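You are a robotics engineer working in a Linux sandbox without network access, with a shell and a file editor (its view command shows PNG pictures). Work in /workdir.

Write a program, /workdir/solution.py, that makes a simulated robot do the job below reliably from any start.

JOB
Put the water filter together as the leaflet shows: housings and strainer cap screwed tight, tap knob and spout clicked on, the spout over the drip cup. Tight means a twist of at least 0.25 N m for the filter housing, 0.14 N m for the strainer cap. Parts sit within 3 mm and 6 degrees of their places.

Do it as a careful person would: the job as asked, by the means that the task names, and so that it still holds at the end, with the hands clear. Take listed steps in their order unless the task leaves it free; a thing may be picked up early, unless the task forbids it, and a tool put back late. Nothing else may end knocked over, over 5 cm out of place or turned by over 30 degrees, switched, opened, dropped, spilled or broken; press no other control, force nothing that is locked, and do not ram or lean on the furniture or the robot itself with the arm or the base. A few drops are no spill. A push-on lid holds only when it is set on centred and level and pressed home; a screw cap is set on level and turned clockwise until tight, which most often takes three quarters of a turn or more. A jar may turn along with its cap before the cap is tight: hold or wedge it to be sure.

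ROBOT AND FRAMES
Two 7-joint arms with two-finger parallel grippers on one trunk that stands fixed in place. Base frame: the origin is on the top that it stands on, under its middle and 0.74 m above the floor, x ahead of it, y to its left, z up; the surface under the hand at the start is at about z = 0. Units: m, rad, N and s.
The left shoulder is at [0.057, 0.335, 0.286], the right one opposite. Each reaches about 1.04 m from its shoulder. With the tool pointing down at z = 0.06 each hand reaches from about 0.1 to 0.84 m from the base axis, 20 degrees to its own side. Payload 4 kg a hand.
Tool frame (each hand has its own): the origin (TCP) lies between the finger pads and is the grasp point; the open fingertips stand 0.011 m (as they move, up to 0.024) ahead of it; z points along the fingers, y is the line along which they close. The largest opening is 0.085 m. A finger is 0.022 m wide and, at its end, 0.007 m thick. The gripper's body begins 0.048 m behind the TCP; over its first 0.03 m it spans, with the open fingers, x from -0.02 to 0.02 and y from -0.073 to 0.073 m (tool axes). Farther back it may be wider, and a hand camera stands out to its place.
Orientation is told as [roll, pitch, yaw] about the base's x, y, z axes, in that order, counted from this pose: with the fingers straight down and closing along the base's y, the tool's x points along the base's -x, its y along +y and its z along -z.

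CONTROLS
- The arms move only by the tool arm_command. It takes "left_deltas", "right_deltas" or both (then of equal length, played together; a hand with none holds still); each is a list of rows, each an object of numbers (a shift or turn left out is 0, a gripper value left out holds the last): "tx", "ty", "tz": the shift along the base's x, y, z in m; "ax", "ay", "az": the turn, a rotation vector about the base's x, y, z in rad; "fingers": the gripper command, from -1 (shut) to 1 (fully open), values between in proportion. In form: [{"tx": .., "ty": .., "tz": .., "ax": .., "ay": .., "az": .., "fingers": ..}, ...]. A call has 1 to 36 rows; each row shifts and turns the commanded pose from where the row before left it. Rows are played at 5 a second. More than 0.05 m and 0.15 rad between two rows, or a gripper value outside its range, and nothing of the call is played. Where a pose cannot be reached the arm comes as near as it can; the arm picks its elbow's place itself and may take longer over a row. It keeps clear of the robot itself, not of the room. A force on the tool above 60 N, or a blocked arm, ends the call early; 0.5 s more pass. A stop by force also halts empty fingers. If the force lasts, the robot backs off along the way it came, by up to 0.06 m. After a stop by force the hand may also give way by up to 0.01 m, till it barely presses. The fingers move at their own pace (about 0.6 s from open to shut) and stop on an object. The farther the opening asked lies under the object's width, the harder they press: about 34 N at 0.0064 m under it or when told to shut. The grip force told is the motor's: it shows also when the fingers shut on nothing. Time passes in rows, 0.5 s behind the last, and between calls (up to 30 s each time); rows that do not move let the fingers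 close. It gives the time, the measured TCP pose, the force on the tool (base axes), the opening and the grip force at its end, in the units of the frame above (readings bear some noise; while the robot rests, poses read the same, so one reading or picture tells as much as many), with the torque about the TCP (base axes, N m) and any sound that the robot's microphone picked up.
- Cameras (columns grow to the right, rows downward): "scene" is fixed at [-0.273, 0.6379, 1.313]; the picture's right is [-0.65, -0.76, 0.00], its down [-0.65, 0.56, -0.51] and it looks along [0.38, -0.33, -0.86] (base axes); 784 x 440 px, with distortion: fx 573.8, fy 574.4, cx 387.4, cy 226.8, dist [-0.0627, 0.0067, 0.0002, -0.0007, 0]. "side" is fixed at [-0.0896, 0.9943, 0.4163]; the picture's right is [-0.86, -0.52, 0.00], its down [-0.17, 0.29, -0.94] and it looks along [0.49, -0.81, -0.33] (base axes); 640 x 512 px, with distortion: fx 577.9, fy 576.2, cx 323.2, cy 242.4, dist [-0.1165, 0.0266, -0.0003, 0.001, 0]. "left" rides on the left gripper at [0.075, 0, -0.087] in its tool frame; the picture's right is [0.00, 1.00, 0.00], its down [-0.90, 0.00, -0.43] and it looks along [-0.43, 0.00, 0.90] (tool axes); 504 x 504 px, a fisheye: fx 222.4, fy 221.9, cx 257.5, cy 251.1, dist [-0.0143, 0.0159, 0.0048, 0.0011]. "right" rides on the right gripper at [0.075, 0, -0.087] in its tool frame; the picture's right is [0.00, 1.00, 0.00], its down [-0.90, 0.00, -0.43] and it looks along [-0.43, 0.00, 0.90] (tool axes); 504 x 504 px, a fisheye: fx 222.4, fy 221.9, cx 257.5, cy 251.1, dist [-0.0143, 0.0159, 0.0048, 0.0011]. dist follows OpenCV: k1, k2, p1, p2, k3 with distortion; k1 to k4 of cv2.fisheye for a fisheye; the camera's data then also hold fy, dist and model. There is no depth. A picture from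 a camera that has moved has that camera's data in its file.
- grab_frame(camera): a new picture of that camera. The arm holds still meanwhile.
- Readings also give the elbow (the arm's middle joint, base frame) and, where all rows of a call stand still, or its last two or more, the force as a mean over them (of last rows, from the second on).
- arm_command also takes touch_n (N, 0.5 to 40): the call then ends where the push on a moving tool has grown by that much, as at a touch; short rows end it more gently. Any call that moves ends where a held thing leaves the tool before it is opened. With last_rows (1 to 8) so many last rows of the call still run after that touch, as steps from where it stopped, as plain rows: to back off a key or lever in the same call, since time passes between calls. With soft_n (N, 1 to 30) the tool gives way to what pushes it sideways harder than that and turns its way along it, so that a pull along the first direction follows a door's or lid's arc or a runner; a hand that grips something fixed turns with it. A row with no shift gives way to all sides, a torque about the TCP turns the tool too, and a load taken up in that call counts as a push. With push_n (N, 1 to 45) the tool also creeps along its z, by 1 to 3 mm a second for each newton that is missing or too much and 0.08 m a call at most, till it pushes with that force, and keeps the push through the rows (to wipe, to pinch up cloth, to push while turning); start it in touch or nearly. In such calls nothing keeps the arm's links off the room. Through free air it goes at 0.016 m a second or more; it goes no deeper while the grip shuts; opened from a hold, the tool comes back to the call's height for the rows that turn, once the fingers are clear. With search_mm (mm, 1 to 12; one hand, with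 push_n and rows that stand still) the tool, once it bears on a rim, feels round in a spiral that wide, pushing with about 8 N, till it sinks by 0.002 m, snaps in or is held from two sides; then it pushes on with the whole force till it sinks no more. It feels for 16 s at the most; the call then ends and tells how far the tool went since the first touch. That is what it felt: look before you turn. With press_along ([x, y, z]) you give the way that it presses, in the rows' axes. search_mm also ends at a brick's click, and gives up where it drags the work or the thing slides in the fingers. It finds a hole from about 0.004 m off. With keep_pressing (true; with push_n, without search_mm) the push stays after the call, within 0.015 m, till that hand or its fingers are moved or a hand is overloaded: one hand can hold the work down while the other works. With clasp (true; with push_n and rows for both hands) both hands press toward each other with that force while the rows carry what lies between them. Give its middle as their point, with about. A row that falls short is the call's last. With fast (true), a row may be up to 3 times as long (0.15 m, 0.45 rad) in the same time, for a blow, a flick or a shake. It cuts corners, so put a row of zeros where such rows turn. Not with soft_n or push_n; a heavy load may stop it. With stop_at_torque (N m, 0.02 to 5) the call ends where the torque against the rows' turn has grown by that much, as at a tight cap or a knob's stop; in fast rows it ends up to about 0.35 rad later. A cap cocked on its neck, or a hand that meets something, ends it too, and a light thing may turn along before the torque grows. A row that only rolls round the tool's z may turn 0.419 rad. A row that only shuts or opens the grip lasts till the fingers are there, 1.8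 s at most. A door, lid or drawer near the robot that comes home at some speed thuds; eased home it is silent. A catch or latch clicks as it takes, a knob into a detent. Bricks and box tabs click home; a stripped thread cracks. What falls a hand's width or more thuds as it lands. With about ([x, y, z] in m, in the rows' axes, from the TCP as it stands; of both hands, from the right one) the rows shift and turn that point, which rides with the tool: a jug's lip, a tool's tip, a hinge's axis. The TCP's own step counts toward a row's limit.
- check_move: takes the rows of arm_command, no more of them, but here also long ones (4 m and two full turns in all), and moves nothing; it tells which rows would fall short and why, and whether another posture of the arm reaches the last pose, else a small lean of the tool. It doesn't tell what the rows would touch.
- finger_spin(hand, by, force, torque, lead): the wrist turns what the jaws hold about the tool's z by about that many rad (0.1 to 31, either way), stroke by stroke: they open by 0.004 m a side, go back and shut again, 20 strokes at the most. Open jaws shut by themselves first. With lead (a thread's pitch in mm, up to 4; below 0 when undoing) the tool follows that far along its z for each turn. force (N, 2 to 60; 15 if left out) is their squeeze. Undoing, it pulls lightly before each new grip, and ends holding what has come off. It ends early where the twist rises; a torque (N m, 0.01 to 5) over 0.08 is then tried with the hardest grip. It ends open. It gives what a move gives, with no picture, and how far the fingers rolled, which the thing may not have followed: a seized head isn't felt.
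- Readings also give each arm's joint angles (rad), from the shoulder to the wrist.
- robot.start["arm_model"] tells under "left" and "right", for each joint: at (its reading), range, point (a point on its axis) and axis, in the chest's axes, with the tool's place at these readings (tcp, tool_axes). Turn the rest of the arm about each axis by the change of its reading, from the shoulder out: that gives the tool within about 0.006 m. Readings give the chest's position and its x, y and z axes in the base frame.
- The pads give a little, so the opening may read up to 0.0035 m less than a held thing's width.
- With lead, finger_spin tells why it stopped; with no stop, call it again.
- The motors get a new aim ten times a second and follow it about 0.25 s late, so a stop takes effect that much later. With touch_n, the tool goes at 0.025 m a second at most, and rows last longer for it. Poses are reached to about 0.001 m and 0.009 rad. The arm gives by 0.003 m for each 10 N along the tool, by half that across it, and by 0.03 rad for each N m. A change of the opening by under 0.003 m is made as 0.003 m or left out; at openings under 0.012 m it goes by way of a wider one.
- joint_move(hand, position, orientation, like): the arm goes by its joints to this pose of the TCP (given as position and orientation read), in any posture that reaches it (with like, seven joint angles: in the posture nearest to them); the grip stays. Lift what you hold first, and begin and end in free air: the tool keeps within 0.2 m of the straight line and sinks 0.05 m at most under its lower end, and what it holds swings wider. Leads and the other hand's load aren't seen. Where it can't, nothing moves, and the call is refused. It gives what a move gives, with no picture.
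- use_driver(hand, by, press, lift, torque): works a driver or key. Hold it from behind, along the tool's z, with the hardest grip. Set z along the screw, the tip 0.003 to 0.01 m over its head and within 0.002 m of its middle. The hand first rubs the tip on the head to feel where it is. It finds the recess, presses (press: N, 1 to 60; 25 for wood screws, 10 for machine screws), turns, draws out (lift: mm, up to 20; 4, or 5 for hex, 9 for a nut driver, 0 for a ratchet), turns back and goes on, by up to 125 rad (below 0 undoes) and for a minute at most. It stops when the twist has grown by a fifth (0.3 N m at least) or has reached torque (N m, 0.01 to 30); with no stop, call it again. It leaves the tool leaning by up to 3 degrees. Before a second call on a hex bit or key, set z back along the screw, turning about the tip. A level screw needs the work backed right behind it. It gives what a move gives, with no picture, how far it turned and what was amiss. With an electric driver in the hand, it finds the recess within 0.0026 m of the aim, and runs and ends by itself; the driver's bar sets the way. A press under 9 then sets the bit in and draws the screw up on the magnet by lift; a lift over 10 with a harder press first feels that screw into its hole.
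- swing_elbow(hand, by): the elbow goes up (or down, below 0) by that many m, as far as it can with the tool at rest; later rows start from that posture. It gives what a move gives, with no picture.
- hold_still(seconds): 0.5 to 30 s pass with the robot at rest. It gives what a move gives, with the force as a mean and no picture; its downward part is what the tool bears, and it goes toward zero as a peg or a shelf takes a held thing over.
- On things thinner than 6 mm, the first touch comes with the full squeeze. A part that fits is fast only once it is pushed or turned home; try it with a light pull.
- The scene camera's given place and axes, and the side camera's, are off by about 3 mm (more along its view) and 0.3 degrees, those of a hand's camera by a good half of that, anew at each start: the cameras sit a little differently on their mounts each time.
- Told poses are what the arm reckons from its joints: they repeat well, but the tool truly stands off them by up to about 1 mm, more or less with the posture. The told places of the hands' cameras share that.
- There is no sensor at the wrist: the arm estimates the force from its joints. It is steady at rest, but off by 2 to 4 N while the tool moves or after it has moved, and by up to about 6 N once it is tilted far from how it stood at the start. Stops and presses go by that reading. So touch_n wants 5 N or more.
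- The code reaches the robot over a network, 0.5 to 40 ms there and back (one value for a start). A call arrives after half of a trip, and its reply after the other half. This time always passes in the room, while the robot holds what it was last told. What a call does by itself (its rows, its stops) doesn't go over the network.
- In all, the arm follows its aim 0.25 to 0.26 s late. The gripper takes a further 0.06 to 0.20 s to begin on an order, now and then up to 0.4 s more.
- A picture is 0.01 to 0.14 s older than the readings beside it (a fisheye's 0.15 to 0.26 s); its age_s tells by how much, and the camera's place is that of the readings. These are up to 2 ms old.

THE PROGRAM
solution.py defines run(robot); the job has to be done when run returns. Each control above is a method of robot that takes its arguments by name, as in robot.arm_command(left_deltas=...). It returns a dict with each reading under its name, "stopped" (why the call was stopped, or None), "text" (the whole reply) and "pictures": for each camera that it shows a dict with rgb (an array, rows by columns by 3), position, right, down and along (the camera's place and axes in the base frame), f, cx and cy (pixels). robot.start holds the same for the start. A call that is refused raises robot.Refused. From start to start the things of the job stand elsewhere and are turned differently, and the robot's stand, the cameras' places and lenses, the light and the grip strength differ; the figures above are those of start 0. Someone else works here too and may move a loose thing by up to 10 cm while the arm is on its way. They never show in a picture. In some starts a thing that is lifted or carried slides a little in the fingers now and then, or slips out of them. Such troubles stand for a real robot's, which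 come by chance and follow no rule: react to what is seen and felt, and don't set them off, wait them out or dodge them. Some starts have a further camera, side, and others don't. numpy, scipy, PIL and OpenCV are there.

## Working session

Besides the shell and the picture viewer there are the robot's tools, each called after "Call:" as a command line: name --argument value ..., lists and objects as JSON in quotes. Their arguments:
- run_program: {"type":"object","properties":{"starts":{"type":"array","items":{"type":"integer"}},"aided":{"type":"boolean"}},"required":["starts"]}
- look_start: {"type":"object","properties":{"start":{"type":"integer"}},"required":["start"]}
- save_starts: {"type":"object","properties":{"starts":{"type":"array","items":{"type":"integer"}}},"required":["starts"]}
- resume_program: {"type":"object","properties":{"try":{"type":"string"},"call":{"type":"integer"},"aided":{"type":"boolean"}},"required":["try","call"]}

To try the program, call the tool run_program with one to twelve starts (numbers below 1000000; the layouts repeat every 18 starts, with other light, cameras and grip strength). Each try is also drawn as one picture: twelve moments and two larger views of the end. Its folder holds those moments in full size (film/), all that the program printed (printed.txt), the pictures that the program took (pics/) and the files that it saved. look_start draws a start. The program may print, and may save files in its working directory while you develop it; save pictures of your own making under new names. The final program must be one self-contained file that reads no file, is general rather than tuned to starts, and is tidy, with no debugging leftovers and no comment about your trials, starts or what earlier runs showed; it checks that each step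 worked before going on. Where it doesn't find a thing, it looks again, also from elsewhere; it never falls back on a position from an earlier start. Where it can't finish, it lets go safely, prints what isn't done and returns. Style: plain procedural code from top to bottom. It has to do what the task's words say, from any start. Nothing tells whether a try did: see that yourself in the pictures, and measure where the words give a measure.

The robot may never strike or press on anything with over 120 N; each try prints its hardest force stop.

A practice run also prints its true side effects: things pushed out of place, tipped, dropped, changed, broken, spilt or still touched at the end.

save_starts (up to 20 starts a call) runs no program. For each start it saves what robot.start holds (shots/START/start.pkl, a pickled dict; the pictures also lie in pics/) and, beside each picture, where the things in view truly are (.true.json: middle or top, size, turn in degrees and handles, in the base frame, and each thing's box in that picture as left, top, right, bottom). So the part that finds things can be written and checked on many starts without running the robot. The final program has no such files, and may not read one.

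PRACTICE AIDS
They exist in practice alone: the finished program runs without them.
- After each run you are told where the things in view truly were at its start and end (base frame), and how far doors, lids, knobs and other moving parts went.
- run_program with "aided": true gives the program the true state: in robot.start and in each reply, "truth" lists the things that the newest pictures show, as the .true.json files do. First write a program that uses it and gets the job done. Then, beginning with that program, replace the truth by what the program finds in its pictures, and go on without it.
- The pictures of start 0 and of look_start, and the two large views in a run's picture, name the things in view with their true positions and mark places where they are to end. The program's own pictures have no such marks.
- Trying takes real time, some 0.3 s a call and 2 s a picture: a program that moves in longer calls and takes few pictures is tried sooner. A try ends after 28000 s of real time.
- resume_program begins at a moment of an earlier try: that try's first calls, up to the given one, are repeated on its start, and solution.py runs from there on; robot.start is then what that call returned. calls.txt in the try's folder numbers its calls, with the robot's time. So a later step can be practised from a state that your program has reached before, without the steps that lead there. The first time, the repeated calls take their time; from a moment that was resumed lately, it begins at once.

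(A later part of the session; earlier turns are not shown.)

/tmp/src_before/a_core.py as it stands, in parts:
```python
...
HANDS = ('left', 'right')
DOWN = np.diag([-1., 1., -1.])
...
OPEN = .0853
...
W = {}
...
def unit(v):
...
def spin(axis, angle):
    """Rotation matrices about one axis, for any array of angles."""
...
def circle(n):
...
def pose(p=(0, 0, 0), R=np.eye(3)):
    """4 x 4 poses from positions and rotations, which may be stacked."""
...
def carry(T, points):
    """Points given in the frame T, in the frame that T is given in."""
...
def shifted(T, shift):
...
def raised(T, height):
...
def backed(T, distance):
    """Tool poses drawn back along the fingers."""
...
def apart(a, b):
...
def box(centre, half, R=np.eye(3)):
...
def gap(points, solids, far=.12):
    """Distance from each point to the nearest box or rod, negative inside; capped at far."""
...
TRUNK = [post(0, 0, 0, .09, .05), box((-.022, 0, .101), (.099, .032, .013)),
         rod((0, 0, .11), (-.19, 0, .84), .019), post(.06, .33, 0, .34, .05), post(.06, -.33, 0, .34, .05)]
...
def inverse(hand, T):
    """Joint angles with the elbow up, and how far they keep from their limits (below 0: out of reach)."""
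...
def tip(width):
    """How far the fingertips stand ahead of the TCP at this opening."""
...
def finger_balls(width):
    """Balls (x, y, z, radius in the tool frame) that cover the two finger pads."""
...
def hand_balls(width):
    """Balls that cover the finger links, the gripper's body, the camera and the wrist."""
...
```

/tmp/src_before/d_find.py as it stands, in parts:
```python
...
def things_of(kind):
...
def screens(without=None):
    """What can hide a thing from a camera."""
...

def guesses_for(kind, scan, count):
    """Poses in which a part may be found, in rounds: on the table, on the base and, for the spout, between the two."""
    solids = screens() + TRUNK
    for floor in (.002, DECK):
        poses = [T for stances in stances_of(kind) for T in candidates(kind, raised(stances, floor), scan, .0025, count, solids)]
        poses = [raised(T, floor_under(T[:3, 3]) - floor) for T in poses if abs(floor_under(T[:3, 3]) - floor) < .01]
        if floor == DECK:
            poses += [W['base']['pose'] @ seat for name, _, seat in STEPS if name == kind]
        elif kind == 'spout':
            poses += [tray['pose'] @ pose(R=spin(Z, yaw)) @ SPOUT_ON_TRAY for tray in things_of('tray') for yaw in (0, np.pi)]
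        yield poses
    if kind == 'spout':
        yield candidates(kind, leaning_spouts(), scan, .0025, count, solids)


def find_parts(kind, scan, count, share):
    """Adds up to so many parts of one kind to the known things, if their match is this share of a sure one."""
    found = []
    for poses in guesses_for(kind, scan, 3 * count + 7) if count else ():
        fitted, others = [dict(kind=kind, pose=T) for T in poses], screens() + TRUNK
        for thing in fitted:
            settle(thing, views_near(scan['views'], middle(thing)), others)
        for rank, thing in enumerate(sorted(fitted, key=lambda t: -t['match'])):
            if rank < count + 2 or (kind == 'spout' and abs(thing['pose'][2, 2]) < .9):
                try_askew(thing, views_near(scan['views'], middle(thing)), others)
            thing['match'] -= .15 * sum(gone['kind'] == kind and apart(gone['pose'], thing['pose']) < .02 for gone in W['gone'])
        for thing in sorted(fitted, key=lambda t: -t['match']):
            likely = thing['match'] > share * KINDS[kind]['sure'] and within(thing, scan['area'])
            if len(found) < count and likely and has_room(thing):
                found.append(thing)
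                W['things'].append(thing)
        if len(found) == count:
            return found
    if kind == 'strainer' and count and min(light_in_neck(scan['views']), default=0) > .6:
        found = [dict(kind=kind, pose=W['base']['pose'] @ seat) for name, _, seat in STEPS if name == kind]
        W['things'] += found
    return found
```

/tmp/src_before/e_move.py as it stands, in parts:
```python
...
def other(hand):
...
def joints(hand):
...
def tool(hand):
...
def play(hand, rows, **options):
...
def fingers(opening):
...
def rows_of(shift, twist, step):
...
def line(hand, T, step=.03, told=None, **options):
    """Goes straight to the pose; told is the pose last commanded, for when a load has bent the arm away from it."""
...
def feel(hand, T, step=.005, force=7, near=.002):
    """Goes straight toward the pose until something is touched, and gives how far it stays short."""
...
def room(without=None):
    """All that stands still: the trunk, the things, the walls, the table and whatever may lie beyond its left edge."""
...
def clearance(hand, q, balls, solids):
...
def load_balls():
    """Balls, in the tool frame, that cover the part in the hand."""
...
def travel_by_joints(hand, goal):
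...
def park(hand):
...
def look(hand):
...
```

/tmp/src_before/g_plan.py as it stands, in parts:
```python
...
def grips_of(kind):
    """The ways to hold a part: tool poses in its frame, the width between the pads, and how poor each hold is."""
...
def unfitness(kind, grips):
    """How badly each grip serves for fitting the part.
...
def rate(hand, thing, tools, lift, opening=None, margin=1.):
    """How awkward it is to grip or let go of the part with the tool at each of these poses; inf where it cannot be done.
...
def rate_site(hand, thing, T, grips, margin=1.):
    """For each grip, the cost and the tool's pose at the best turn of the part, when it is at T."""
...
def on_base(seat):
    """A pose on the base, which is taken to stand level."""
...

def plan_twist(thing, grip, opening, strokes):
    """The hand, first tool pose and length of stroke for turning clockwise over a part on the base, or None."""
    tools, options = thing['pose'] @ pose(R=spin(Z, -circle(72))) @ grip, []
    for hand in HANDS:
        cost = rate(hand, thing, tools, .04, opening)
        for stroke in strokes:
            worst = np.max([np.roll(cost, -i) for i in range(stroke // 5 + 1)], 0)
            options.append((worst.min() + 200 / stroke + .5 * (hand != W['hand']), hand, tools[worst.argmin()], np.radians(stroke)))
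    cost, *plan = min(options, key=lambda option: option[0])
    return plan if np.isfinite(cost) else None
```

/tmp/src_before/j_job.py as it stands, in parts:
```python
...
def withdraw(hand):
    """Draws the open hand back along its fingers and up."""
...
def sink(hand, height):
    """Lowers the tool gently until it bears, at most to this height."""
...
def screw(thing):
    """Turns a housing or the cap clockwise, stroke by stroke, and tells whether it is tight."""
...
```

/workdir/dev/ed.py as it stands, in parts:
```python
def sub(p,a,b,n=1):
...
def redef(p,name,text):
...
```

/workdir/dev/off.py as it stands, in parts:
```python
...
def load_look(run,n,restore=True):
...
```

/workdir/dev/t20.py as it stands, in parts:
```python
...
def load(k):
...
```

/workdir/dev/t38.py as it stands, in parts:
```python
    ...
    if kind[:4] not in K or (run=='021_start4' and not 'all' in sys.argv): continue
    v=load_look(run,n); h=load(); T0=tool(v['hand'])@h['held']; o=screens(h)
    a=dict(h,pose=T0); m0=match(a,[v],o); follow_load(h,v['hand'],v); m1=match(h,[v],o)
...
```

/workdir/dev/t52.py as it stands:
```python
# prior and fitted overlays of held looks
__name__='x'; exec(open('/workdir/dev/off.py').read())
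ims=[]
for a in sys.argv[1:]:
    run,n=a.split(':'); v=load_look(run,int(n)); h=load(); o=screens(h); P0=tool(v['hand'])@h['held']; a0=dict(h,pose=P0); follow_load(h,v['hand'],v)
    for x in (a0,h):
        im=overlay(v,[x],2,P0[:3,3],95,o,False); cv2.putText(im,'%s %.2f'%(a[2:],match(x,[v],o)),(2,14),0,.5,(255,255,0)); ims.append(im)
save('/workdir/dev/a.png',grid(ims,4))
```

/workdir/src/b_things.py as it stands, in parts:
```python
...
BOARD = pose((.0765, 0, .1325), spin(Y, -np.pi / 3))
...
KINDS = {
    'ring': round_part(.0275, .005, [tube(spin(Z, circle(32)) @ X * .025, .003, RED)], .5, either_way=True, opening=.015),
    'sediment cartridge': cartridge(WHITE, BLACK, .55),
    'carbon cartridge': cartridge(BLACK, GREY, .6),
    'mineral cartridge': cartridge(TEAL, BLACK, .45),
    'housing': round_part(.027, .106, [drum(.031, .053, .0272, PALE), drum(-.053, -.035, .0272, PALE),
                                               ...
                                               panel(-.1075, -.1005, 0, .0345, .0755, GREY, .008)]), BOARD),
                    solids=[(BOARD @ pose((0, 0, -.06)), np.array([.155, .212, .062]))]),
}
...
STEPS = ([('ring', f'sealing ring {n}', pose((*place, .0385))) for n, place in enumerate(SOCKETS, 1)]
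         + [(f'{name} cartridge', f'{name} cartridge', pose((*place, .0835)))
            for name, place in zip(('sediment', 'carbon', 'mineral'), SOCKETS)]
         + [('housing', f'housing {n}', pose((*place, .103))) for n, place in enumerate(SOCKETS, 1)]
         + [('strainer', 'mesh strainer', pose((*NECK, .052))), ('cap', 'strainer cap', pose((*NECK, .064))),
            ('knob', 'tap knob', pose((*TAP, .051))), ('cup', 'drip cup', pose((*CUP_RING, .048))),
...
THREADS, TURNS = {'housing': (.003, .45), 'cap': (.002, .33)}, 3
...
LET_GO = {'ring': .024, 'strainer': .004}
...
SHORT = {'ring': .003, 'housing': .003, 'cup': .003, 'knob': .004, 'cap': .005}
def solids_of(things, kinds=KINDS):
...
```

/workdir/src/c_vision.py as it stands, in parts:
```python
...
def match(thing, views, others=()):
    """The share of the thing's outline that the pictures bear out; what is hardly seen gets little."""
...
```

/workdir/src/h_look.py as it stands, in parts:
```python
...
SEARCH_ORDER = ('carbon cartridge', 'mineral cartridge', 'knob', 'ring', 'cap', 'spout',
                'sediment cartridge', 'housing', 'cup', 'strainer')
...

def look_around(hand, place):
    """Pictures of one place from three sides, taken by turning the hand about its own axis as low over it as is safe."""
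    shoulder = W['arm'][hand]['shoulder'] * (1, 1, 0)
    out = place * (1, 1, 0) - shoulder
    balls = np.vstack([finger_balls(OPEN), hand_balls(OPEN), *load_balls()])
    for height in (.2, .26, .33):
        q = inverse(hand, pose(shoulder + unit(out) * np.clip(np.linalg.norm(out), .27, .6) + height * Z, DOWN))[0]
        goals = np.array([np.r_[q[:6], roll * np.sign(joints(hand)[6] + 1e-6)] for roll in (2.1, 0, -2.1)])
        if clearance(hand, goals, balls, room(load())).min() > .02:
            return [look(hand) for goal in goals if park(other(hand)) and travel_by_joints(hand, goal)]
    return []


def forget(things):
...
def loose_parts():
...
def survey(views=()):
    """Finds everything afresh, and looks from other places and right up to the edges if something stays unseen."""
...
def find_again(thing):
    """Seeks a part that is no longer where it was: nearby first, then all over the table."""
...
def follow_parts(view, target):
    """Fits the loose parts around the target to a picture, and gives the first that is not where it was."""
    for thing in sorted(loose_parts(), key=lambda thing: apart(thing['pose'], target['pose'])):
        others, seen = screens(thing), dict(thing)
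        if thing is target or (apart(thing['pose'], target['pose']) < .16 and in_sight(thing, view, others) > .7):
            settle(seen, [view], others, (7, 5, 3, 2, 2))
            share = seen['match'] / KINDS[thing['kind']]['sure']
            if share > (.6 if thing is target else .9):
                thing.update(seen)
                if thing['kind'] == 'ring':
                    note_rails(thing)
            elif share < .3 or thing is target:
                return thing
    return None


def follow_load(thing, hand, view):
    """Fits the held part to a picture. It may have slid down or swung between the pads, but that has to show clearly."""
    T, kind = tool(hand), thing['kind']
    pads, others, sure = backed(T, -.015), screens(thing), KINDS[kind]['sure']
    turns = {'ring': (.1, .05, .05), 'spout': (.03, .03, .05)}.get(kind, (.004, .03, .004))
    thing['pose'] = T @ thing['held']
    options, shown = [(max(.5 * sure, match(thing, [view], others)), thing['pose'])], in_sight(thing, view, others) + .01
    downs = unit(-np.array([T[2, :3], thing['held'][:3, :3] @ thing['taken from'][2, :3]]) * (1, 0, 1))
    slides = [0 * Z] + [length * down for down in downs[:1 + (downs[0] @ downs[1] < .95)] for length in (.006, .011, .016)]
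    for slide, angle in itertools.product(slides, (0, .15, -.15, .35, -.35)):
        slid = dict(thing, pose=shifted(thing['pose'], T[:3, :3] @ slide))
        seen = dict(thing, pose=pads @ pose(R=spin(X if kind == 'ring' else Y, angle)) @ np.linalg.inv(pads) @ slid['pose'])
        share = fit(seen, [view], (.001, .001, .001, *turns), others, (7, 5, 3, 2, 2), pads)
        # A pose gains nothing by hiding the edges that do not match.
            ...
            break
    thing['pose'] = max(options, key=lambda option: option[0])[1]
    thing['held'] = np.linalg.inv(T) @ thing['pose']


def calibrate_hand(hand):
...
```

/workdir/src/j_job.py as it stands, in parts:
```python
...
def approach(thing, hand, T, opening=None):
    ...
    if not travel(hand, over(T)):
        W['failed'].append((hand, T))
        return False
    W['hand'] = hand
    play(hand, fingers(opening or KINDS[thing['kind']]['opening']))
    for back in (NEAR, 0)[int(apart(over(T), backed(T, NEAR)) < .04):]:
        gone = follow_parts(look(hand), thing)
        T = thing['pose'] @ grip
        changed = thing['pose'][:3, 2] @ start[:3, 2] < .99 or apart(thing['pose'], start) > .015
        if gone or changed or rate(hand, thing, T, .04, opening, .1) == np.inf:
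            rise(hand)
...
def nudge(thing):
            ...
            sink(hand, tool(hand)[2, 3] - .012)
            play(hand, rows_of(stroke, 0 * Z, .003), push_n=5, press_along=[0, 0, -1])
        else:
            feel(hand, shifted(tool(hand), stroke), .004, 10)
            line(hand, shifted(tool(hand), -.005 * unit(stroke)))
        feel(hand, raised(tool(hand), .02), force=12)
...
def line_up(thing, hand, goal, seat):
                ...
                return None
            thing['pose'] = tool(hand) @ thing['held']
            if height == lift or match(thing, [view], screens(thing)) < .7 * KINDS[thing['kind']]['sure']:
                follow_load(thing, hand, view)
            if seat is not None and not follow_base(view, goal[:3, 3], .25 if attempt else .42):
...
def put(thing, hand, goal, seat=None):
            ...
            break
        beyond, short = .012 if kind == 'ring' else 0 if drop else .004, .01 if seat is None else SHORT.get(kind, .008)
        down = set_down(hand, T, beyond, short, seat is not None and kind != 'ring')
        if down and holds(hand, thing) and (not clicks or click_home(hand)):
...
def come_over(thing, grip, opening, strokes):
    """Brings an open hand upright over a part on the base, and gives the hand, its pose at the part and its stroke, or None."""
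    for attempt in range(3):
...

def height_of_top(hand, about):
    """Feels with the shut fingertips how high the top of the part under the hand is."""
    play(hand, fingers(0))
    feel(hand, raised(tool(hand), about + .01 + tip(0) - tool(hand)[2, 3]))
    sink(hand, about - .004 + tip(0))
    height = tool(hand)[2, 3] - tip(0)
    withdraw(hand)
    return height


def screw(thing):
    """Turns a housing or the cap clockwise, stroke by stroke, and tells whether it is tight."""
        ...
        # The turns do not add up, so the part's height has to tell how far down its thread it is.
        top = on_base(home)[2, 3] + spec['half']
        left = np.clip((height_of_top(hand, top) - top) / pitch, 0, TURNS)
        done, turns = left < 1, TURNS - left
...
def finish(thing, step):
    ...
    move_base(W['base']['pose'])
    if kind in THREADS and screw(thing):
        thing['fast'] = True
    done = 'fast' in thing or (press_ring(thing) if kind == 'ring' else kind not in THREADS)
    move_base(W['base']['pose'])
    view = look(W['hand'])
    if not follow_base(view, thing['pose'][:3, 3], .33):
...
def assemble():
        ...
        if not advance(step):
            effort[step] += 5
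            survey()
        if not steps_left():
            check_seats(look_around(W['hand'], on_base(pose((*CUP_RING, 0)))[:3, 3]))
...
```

```bash
cd /workdir; python - <<'E'
exec(open('/workdir/dev/ed.py').read())
# held part: always from the grip as it was taken
sub('h_look.py',"""    thing['pose'] = T @ thing['held']
    options, shown""","""    thing['pose'] = T @ thing['gripped']
    options, shown""")
sub('h_look.py',"thing['held'][:3, :3] @ thing['taken from'][2, :3]","thing['gripped'][:3, :3] @ thing['taken from'][2, :3]")
sub('j_job.py',"""        thing['held'] = np.linalg.inv(T) @ thing['pose']
        thing['held'][1, 3] = nominal[1, 3]
""","""        thing['held'] = thing['gripped'] = np.linalg.inv(T) @ thing['pose']
        thing['held'][1, 3] = nominal[1, 3]
""")
sub('j_job.py',"""            thing['pose'] = tool(hand) @ thing['held']
            if height == lift or match(thing, [view], screens(thing)) < .7 * KINDS[thing['kind']]['sure']:
                follow_load""","""            if height == lift:
                follow_load""")
# doubts
sub('d_find.py',"""            thing['match'] -= .15 * sum(gone['kind'] == kind and apart(gone['pose'], thing['pose']) < .02 for gone in W['gone'])
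""","""            thing['match'] -= .15 * max(0, doubts(thing) - (thing['match'] > KINDS[kind]['sure']))
""")
sub('d_find.py',"""def guesses_for(""",'''def doubts(thing):
    """How often a part of this kind was thought to be here and did not turn out to be."""
    return sum(gone['kind'] == thing['kind'] and apart(gone['pose'], thing['pose']) < .012 for gone in W['gone'])


def guesses_for(''')
sub('h_look.py','''    """Fits the loose parts around the target to a picture, and gives the first that is not where it was."""''',
'''    """Fits the loose parts around the target to a picture, and gives the first that is not where it was.

    A part that was missed here before and then found again from several sides is taken on trust.
    """''')
sub('h_look.py',"            elif share < .3 or thing is target:","            elif (share < .3 or thing is target) and not doubts(thing):")
sub('j_job.py',"""    W['failed'].append((hand, T))
    play(hand, fingers(KINDS[thing['kind']]['opening']))
    withdraw(hand)
    return False
""","""    W['failed'].append((hand, T))
    play(hand, fingers(KINDS[thing['kind']]['opening']))
    withdraw(hand)
    if doubts(thing):
        W['gone'].append(thing)
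        find_again(thing)
    return False
""")
sub('j_job.py',"""            effort[step] += 5
            survey()""","""            effort[step] += 5
            W['gone'] += [dict(thing) for thing in loose_parts() if thing['kind'] == STEPS[step][0]]
            survey()""")
# what lies under a tight housing or cap stays there
sub('j_job.py',"""    if kind in THREADS and screw(thing):
        thing['fast'] = True
""","""    if kind in THREADS and screw(thing):
        for part in W['things']:
            if 'seat' in part and np.allclose(part['seat'][:2, 3], seat[:2, 3]):
                part['fast'] = True
""")
sub('b_things.py',"solids=[(BOARD @ pose((0, 0, -.06)), np.array([.155, .212, .062]))]),","solids=[(BOARD @ pose((0, 0, -.06)), np.array([.155, .212, .062])), box((.12, 0, .02), (.09, .212, .02))]),")
redef('h_look.py','look_around','''
def look_around(hand, place):
    """Pictures of one place from three sides, taken by turning the hand about its own axis as near to it as is safe."""
    shoulder = W['arm'][hand]['shoulder'] * (1, 1, 0)
    balls = np.vstack([finger_balls(OPEN), hand_balls(OPEN), *load_balls()])
    for inward, height in itertools.product((0, .06, .12, .18), (.2, .26, .33)):
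        out = (place + inward * unit((.25, -.1, 0) - place)) * (1, 1, 0) - shoulder
        q = inverse(hand, pose(shoulder + unit(out) * np.clip(np.linalg.norm(out), .27, .6) + height * Z, DOWN))[0]
        goals = np.array([np.r_[q[:6], roll * np.sign(joints(hand)[6] + 1e-6)] for roll in (2.1, 0, -2.1)])
        if clearance(hand, goals, balls, room(load())).min() > .02:
            return [look(hand) for goal in goals if park(other(hand)) and travel_by_joints(hand, goal)]
    return []
''')
redef('g_plan.py','plan_twist','''
def plan_twist(thing, grip, opening, strokes):
    """The hand, first tool pose and length of stroke for turning clockwise over a part on the base, or None.

    The hand leans only where it cannot reach upright.
    """
    for leans in ([0], [.2, -.2], [.4, -.4]):
        options = []
        for hand, lean in itertools.product(HANDS, leans):
            tools = thing['pose'] @ pose(R=spin(Z, -circle(72))) @ raised(grip @ pose(R=spin(Y, lean)), .009 * abs(lean))
            cost = rate(hand, thing, tools, .04, opening)
            for stroke in strokes:
                worst = np.max([np.roll(cost, -i) for i in range(stroke // 5 + 1)], 0)
                options.append((worst.min() + 200 / stroke + .5 * (hand != W['hand']), hand, tools[worst.argmin()], np.radians(stroke)))
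        cost, *plan = min(options, key=lambda option: option[0])
        if np.isfinite(cost):
            return plan
    return None
''')
sub('j_job.py',"Brings an open hand upright over a part","Brings an open hand over a part")
redef('j_job.py','height_of_top','''
def height_of_top(hand, about):
    """Feels with the shut fingertips how high the top of the part under the hand is."""
    play(hand, fingers(0))
    ahead = -(finger_balls(0)[:, :3] @ tool(hand)[2, :3]).min()
    feel(hand, pose((*about[:2], about[2] + .01 + ahead), tool(hand)[:3, :3]))
    sink(hand, about[2] - .004 + ahead)
    height = tool(hand)[2, 3] - ahead
    withdraw(hand)
    return height
''')
sub('j_job.py',"""        top = on_base(home)[2, 3] + spec['half']
        left = np.clip((height_of_top(hand, top) - top) / pitch, 0, TURNS)""","""        top = on_base(home)[:3, 3] + spec['half'] * Z
        left = np.clip((height_of_top(hand, top) - top[2]) / pitch, 0, TURNS)""")
sub('j_job.py',"""        beyond, short = .012 if kind == 'ring' else 0 if drop else .004, .01 if seat is None else SHORT.get(kind, .008)
""","""        beyond = .016 if seat is None else .012 if kind == 'ring' else 0 if drop else .004
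        short = .016 if seat is None else SHORT.get(kind, .008)
""")
sub('j_job.py',"""            play(hand, rows_of(stroke, 0 * Z, .003), push_n=5, press_along=[0, 0, -1])
""","""            play(hand, rows_of(stroke, 0 * Z, .003), push_n=5, press_along=[0, 0, -1])
            # The fingertips leave slowly and square to its surface, or they would set it rolling back.
            line(hand, shifted(tool(hand), .004 * (Z + unit(stroke))), .0005)
""")
s=open('dev/t38.py').read()
s=s.replace("h=load(); T0=","h=load(); h.setdefault('gripped',h['held']); T0=")
open('dev/t38.py','w').write(s)
s=open('dev/t52.py').read()
s=s.replace("h=load(); o=","h=load(); h.setdefault('gripped',h['held']); o=")
open('dev/t52.py','w').write(s)
E
cat > dev/t53.py <<'E'
# reach sweep: can every step be done for bases all over the middle of the table?
__name__='x'; exec(open('/workdir/dev/off.py').read())
np.set_printoptions(precision=2,suppress=True,linewidth=200)
load_look('023_start32',13); W0=dict(W); rng=np.random.default_rng(int(sys.argv[1])); leaf=things_of('leaflet')[0]; G={k:grips_of(k) for k in SEARCH_ORDER}
for n in range(int(sys.argv[2])):
    T=pose((rng.uniform(.24,.36),rng.uniform(-.23,.08),0),spin(Z,rng.uniform(0,6.28))) if n else W0['base']['pose']
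    base=dict(kind='base',pose=T); L=dict(leaf,pose=pose((.5,T[1,3],0))); W.update(base=base,things=[base,L],failed=[]); W['table']=np.array([(-.1,-.86),(.72,.43)]); s=''
    if gap(carry(T,[(a*.1675,b*.0775,.02) for a in(-1,0,1) for b in (-1,1)]),solids_of([L])+TRUNK).min()<.02: continue
    for i,(kind,name,seat) in enumerate(STEPS):
        th=dict(kind=kind,pose=on_base(seat)); spec=KINDS[kind]
        if i not in (3,4):
            c=min((rate_site(h,th,raised(th['pose'],LET_GO.get(kind,0)),G[kind][0])[0]+G[kind][2]+unfitness(kind,G[kind][0])).min() for h in HANDS)
            if c>3: s+=' put%d:%.1f'%(i,c)
        W['things'].append(th); p=1
        if kind in THREADS:
            p=plan_twist(th,backed(pose((spec['half']-.018-THREADS[kind][0]*3)*Z,DOWN),tip(2*spec['radius'])),spec['opening'],(160,125,90,60,40))
        if kind=='ring': p=plan_twist(th,backed(pose(.0025*Z,DOWN),tip(.049)),.049,[90])
        if p is None: s+=' TWIST%d NONE'%i
        elif p!=1 and (p[1][2,2]>-.999 or p[2]<1.2): s+=' tw%d:%.0f/%.0f'%(i,np.degrees(np.arccos(-p[1][2,2])),np.degrees(p[2]))
        if kind in THREADS: th['pose']=raised(th['pose'],-THREADS[kind][0]*3)
    print(T[:2,3],'%4.0f'%np.degrees(np.arctan2(T[1,0],T[0,0])),s,flush=True)
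E
time python dev/t53.py 0 45
```

```text
[ 0.27 -0.21]   74  tw10:11/90
[0.24 0.02]  -32  tw10:0/60
[ 0.34 -0.22]  -97 
[0.26 0.04] -165 
[ 0.28 -0.1 ]   10 
[ 0.25 -0.02] -127 
[ 0.31 -0.11]   -1 
[ 0.33 -0.07]  112 
[0.3  0.05]  -24 
[ 0.28 -0.05]  116 
[0.25 0.03]  -77 
[0.27 0.04]   21 
[ 0.28 -0.18]  162 
[ 0.29 -0.17]   33 
[ 0.31 -0.14] -118 
[0.26 0.06]  131 
[ 0.25 -0.03]  -26  TWIST10 NONE
[0.29 0.07]  180 
[ 0.29 -0.04]   -2 
[ 0.35 -0.09]  -87 
[ 0.3  -0.07]  -77 
[ 0.29 -0.  ] -104 
[ 0.35 -0.19]  -98 
[0.26 0.07]  -40 
[ 0.34 -0.08]   84 
[0.34 0.06]   96 
[ 0.24 -0.  ] -139 
[ 0.24 -0.01]    6  tw0:23/90
[0.25 0.03]   24  tw0:11/90
[ 0.28 -0.1 ]  -12 
[ 0.31 -0.15]   87 
[ 0.27 -0.05] -161 
real	3m10.480s
user	3m53.262s
sys	0m7.176s
```

```bash
cd /workdir; wc -l src/*.py; cat dev/build.sh; ls dev | head -100; nproc
```

```text
  200 src/a_core.py
  149 src/b_things.py
  271 src/c_vision.py
  198 src/d_find.py
  179 src/e_move.py
  208 src/g_plan.py
  200 src/h_look.py
  387 src/j_job.py
 1792 total
#!/bin/bash
# build.sh            -> clean solution.py ;  build.sh '{start:[steps]}' -> with the debug tail
cd /workdir
python - "$@" <<'PY'
import glob,sys
s='\n\n\n'.join(open(f).read().strip('\n') for f in sorted(glob.glob('src/[a-y]_*.py')))+'\n'
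if len(sys.argv)>1: s+='\n_ONLY = '+sys.argv[1]+'\n'+open('dev/z_debug.py').read()
open('solution.py','w').write(s); compile(s,'solution.py','exec'); print(s.count('\n'),'lines')
PY
a.png
all.txt
b.png
ba.py
ba2.py
basefit.pkl
build.sh
c.png
crop.py
drops.py
e1.py
e10.py
e11.py
e12.py
e13.py
e2.py
e3.py
e4.py
e5.py
e6.py
e7.py
e8.py
e9.py
ed.py
ev.sh
kin.py
lay.py
leaf.png
leaf.py
lg.sh
lib0.py
lib1.py
m1.py
m2.py
mk.sh
off.py
ov.py
rep.py
s1.py
scene0.png
scene1.png
scene2.png
sheet.py
sp.py
sv.py
t1.py
t10.py
t11.py
t12.py
t13.py
t14.py
t15.py
t1b.py
t2.py
t20.py
t21.py
t22.py
t23.py
t24.py
t25.py
t26.py
t27.py
t28.py
t29.py
t3.py
t30.py
t31.py
t32.py
t33.py
t34.py
t35.py
t36.py
t37.py
t38.py
t39.py
t4.py
t40.py
t41.py
t42.py
t43.py
t44.py
t45.py
t46.py
t47.py
t48.py
t49.py
t5.py
t50.py
t51.py
t52.py
t53.py
t6.py
t7.py
t8.py
t9.py
trk.py
ut.py
v.py
white.pkl
x_drop.py
2
```

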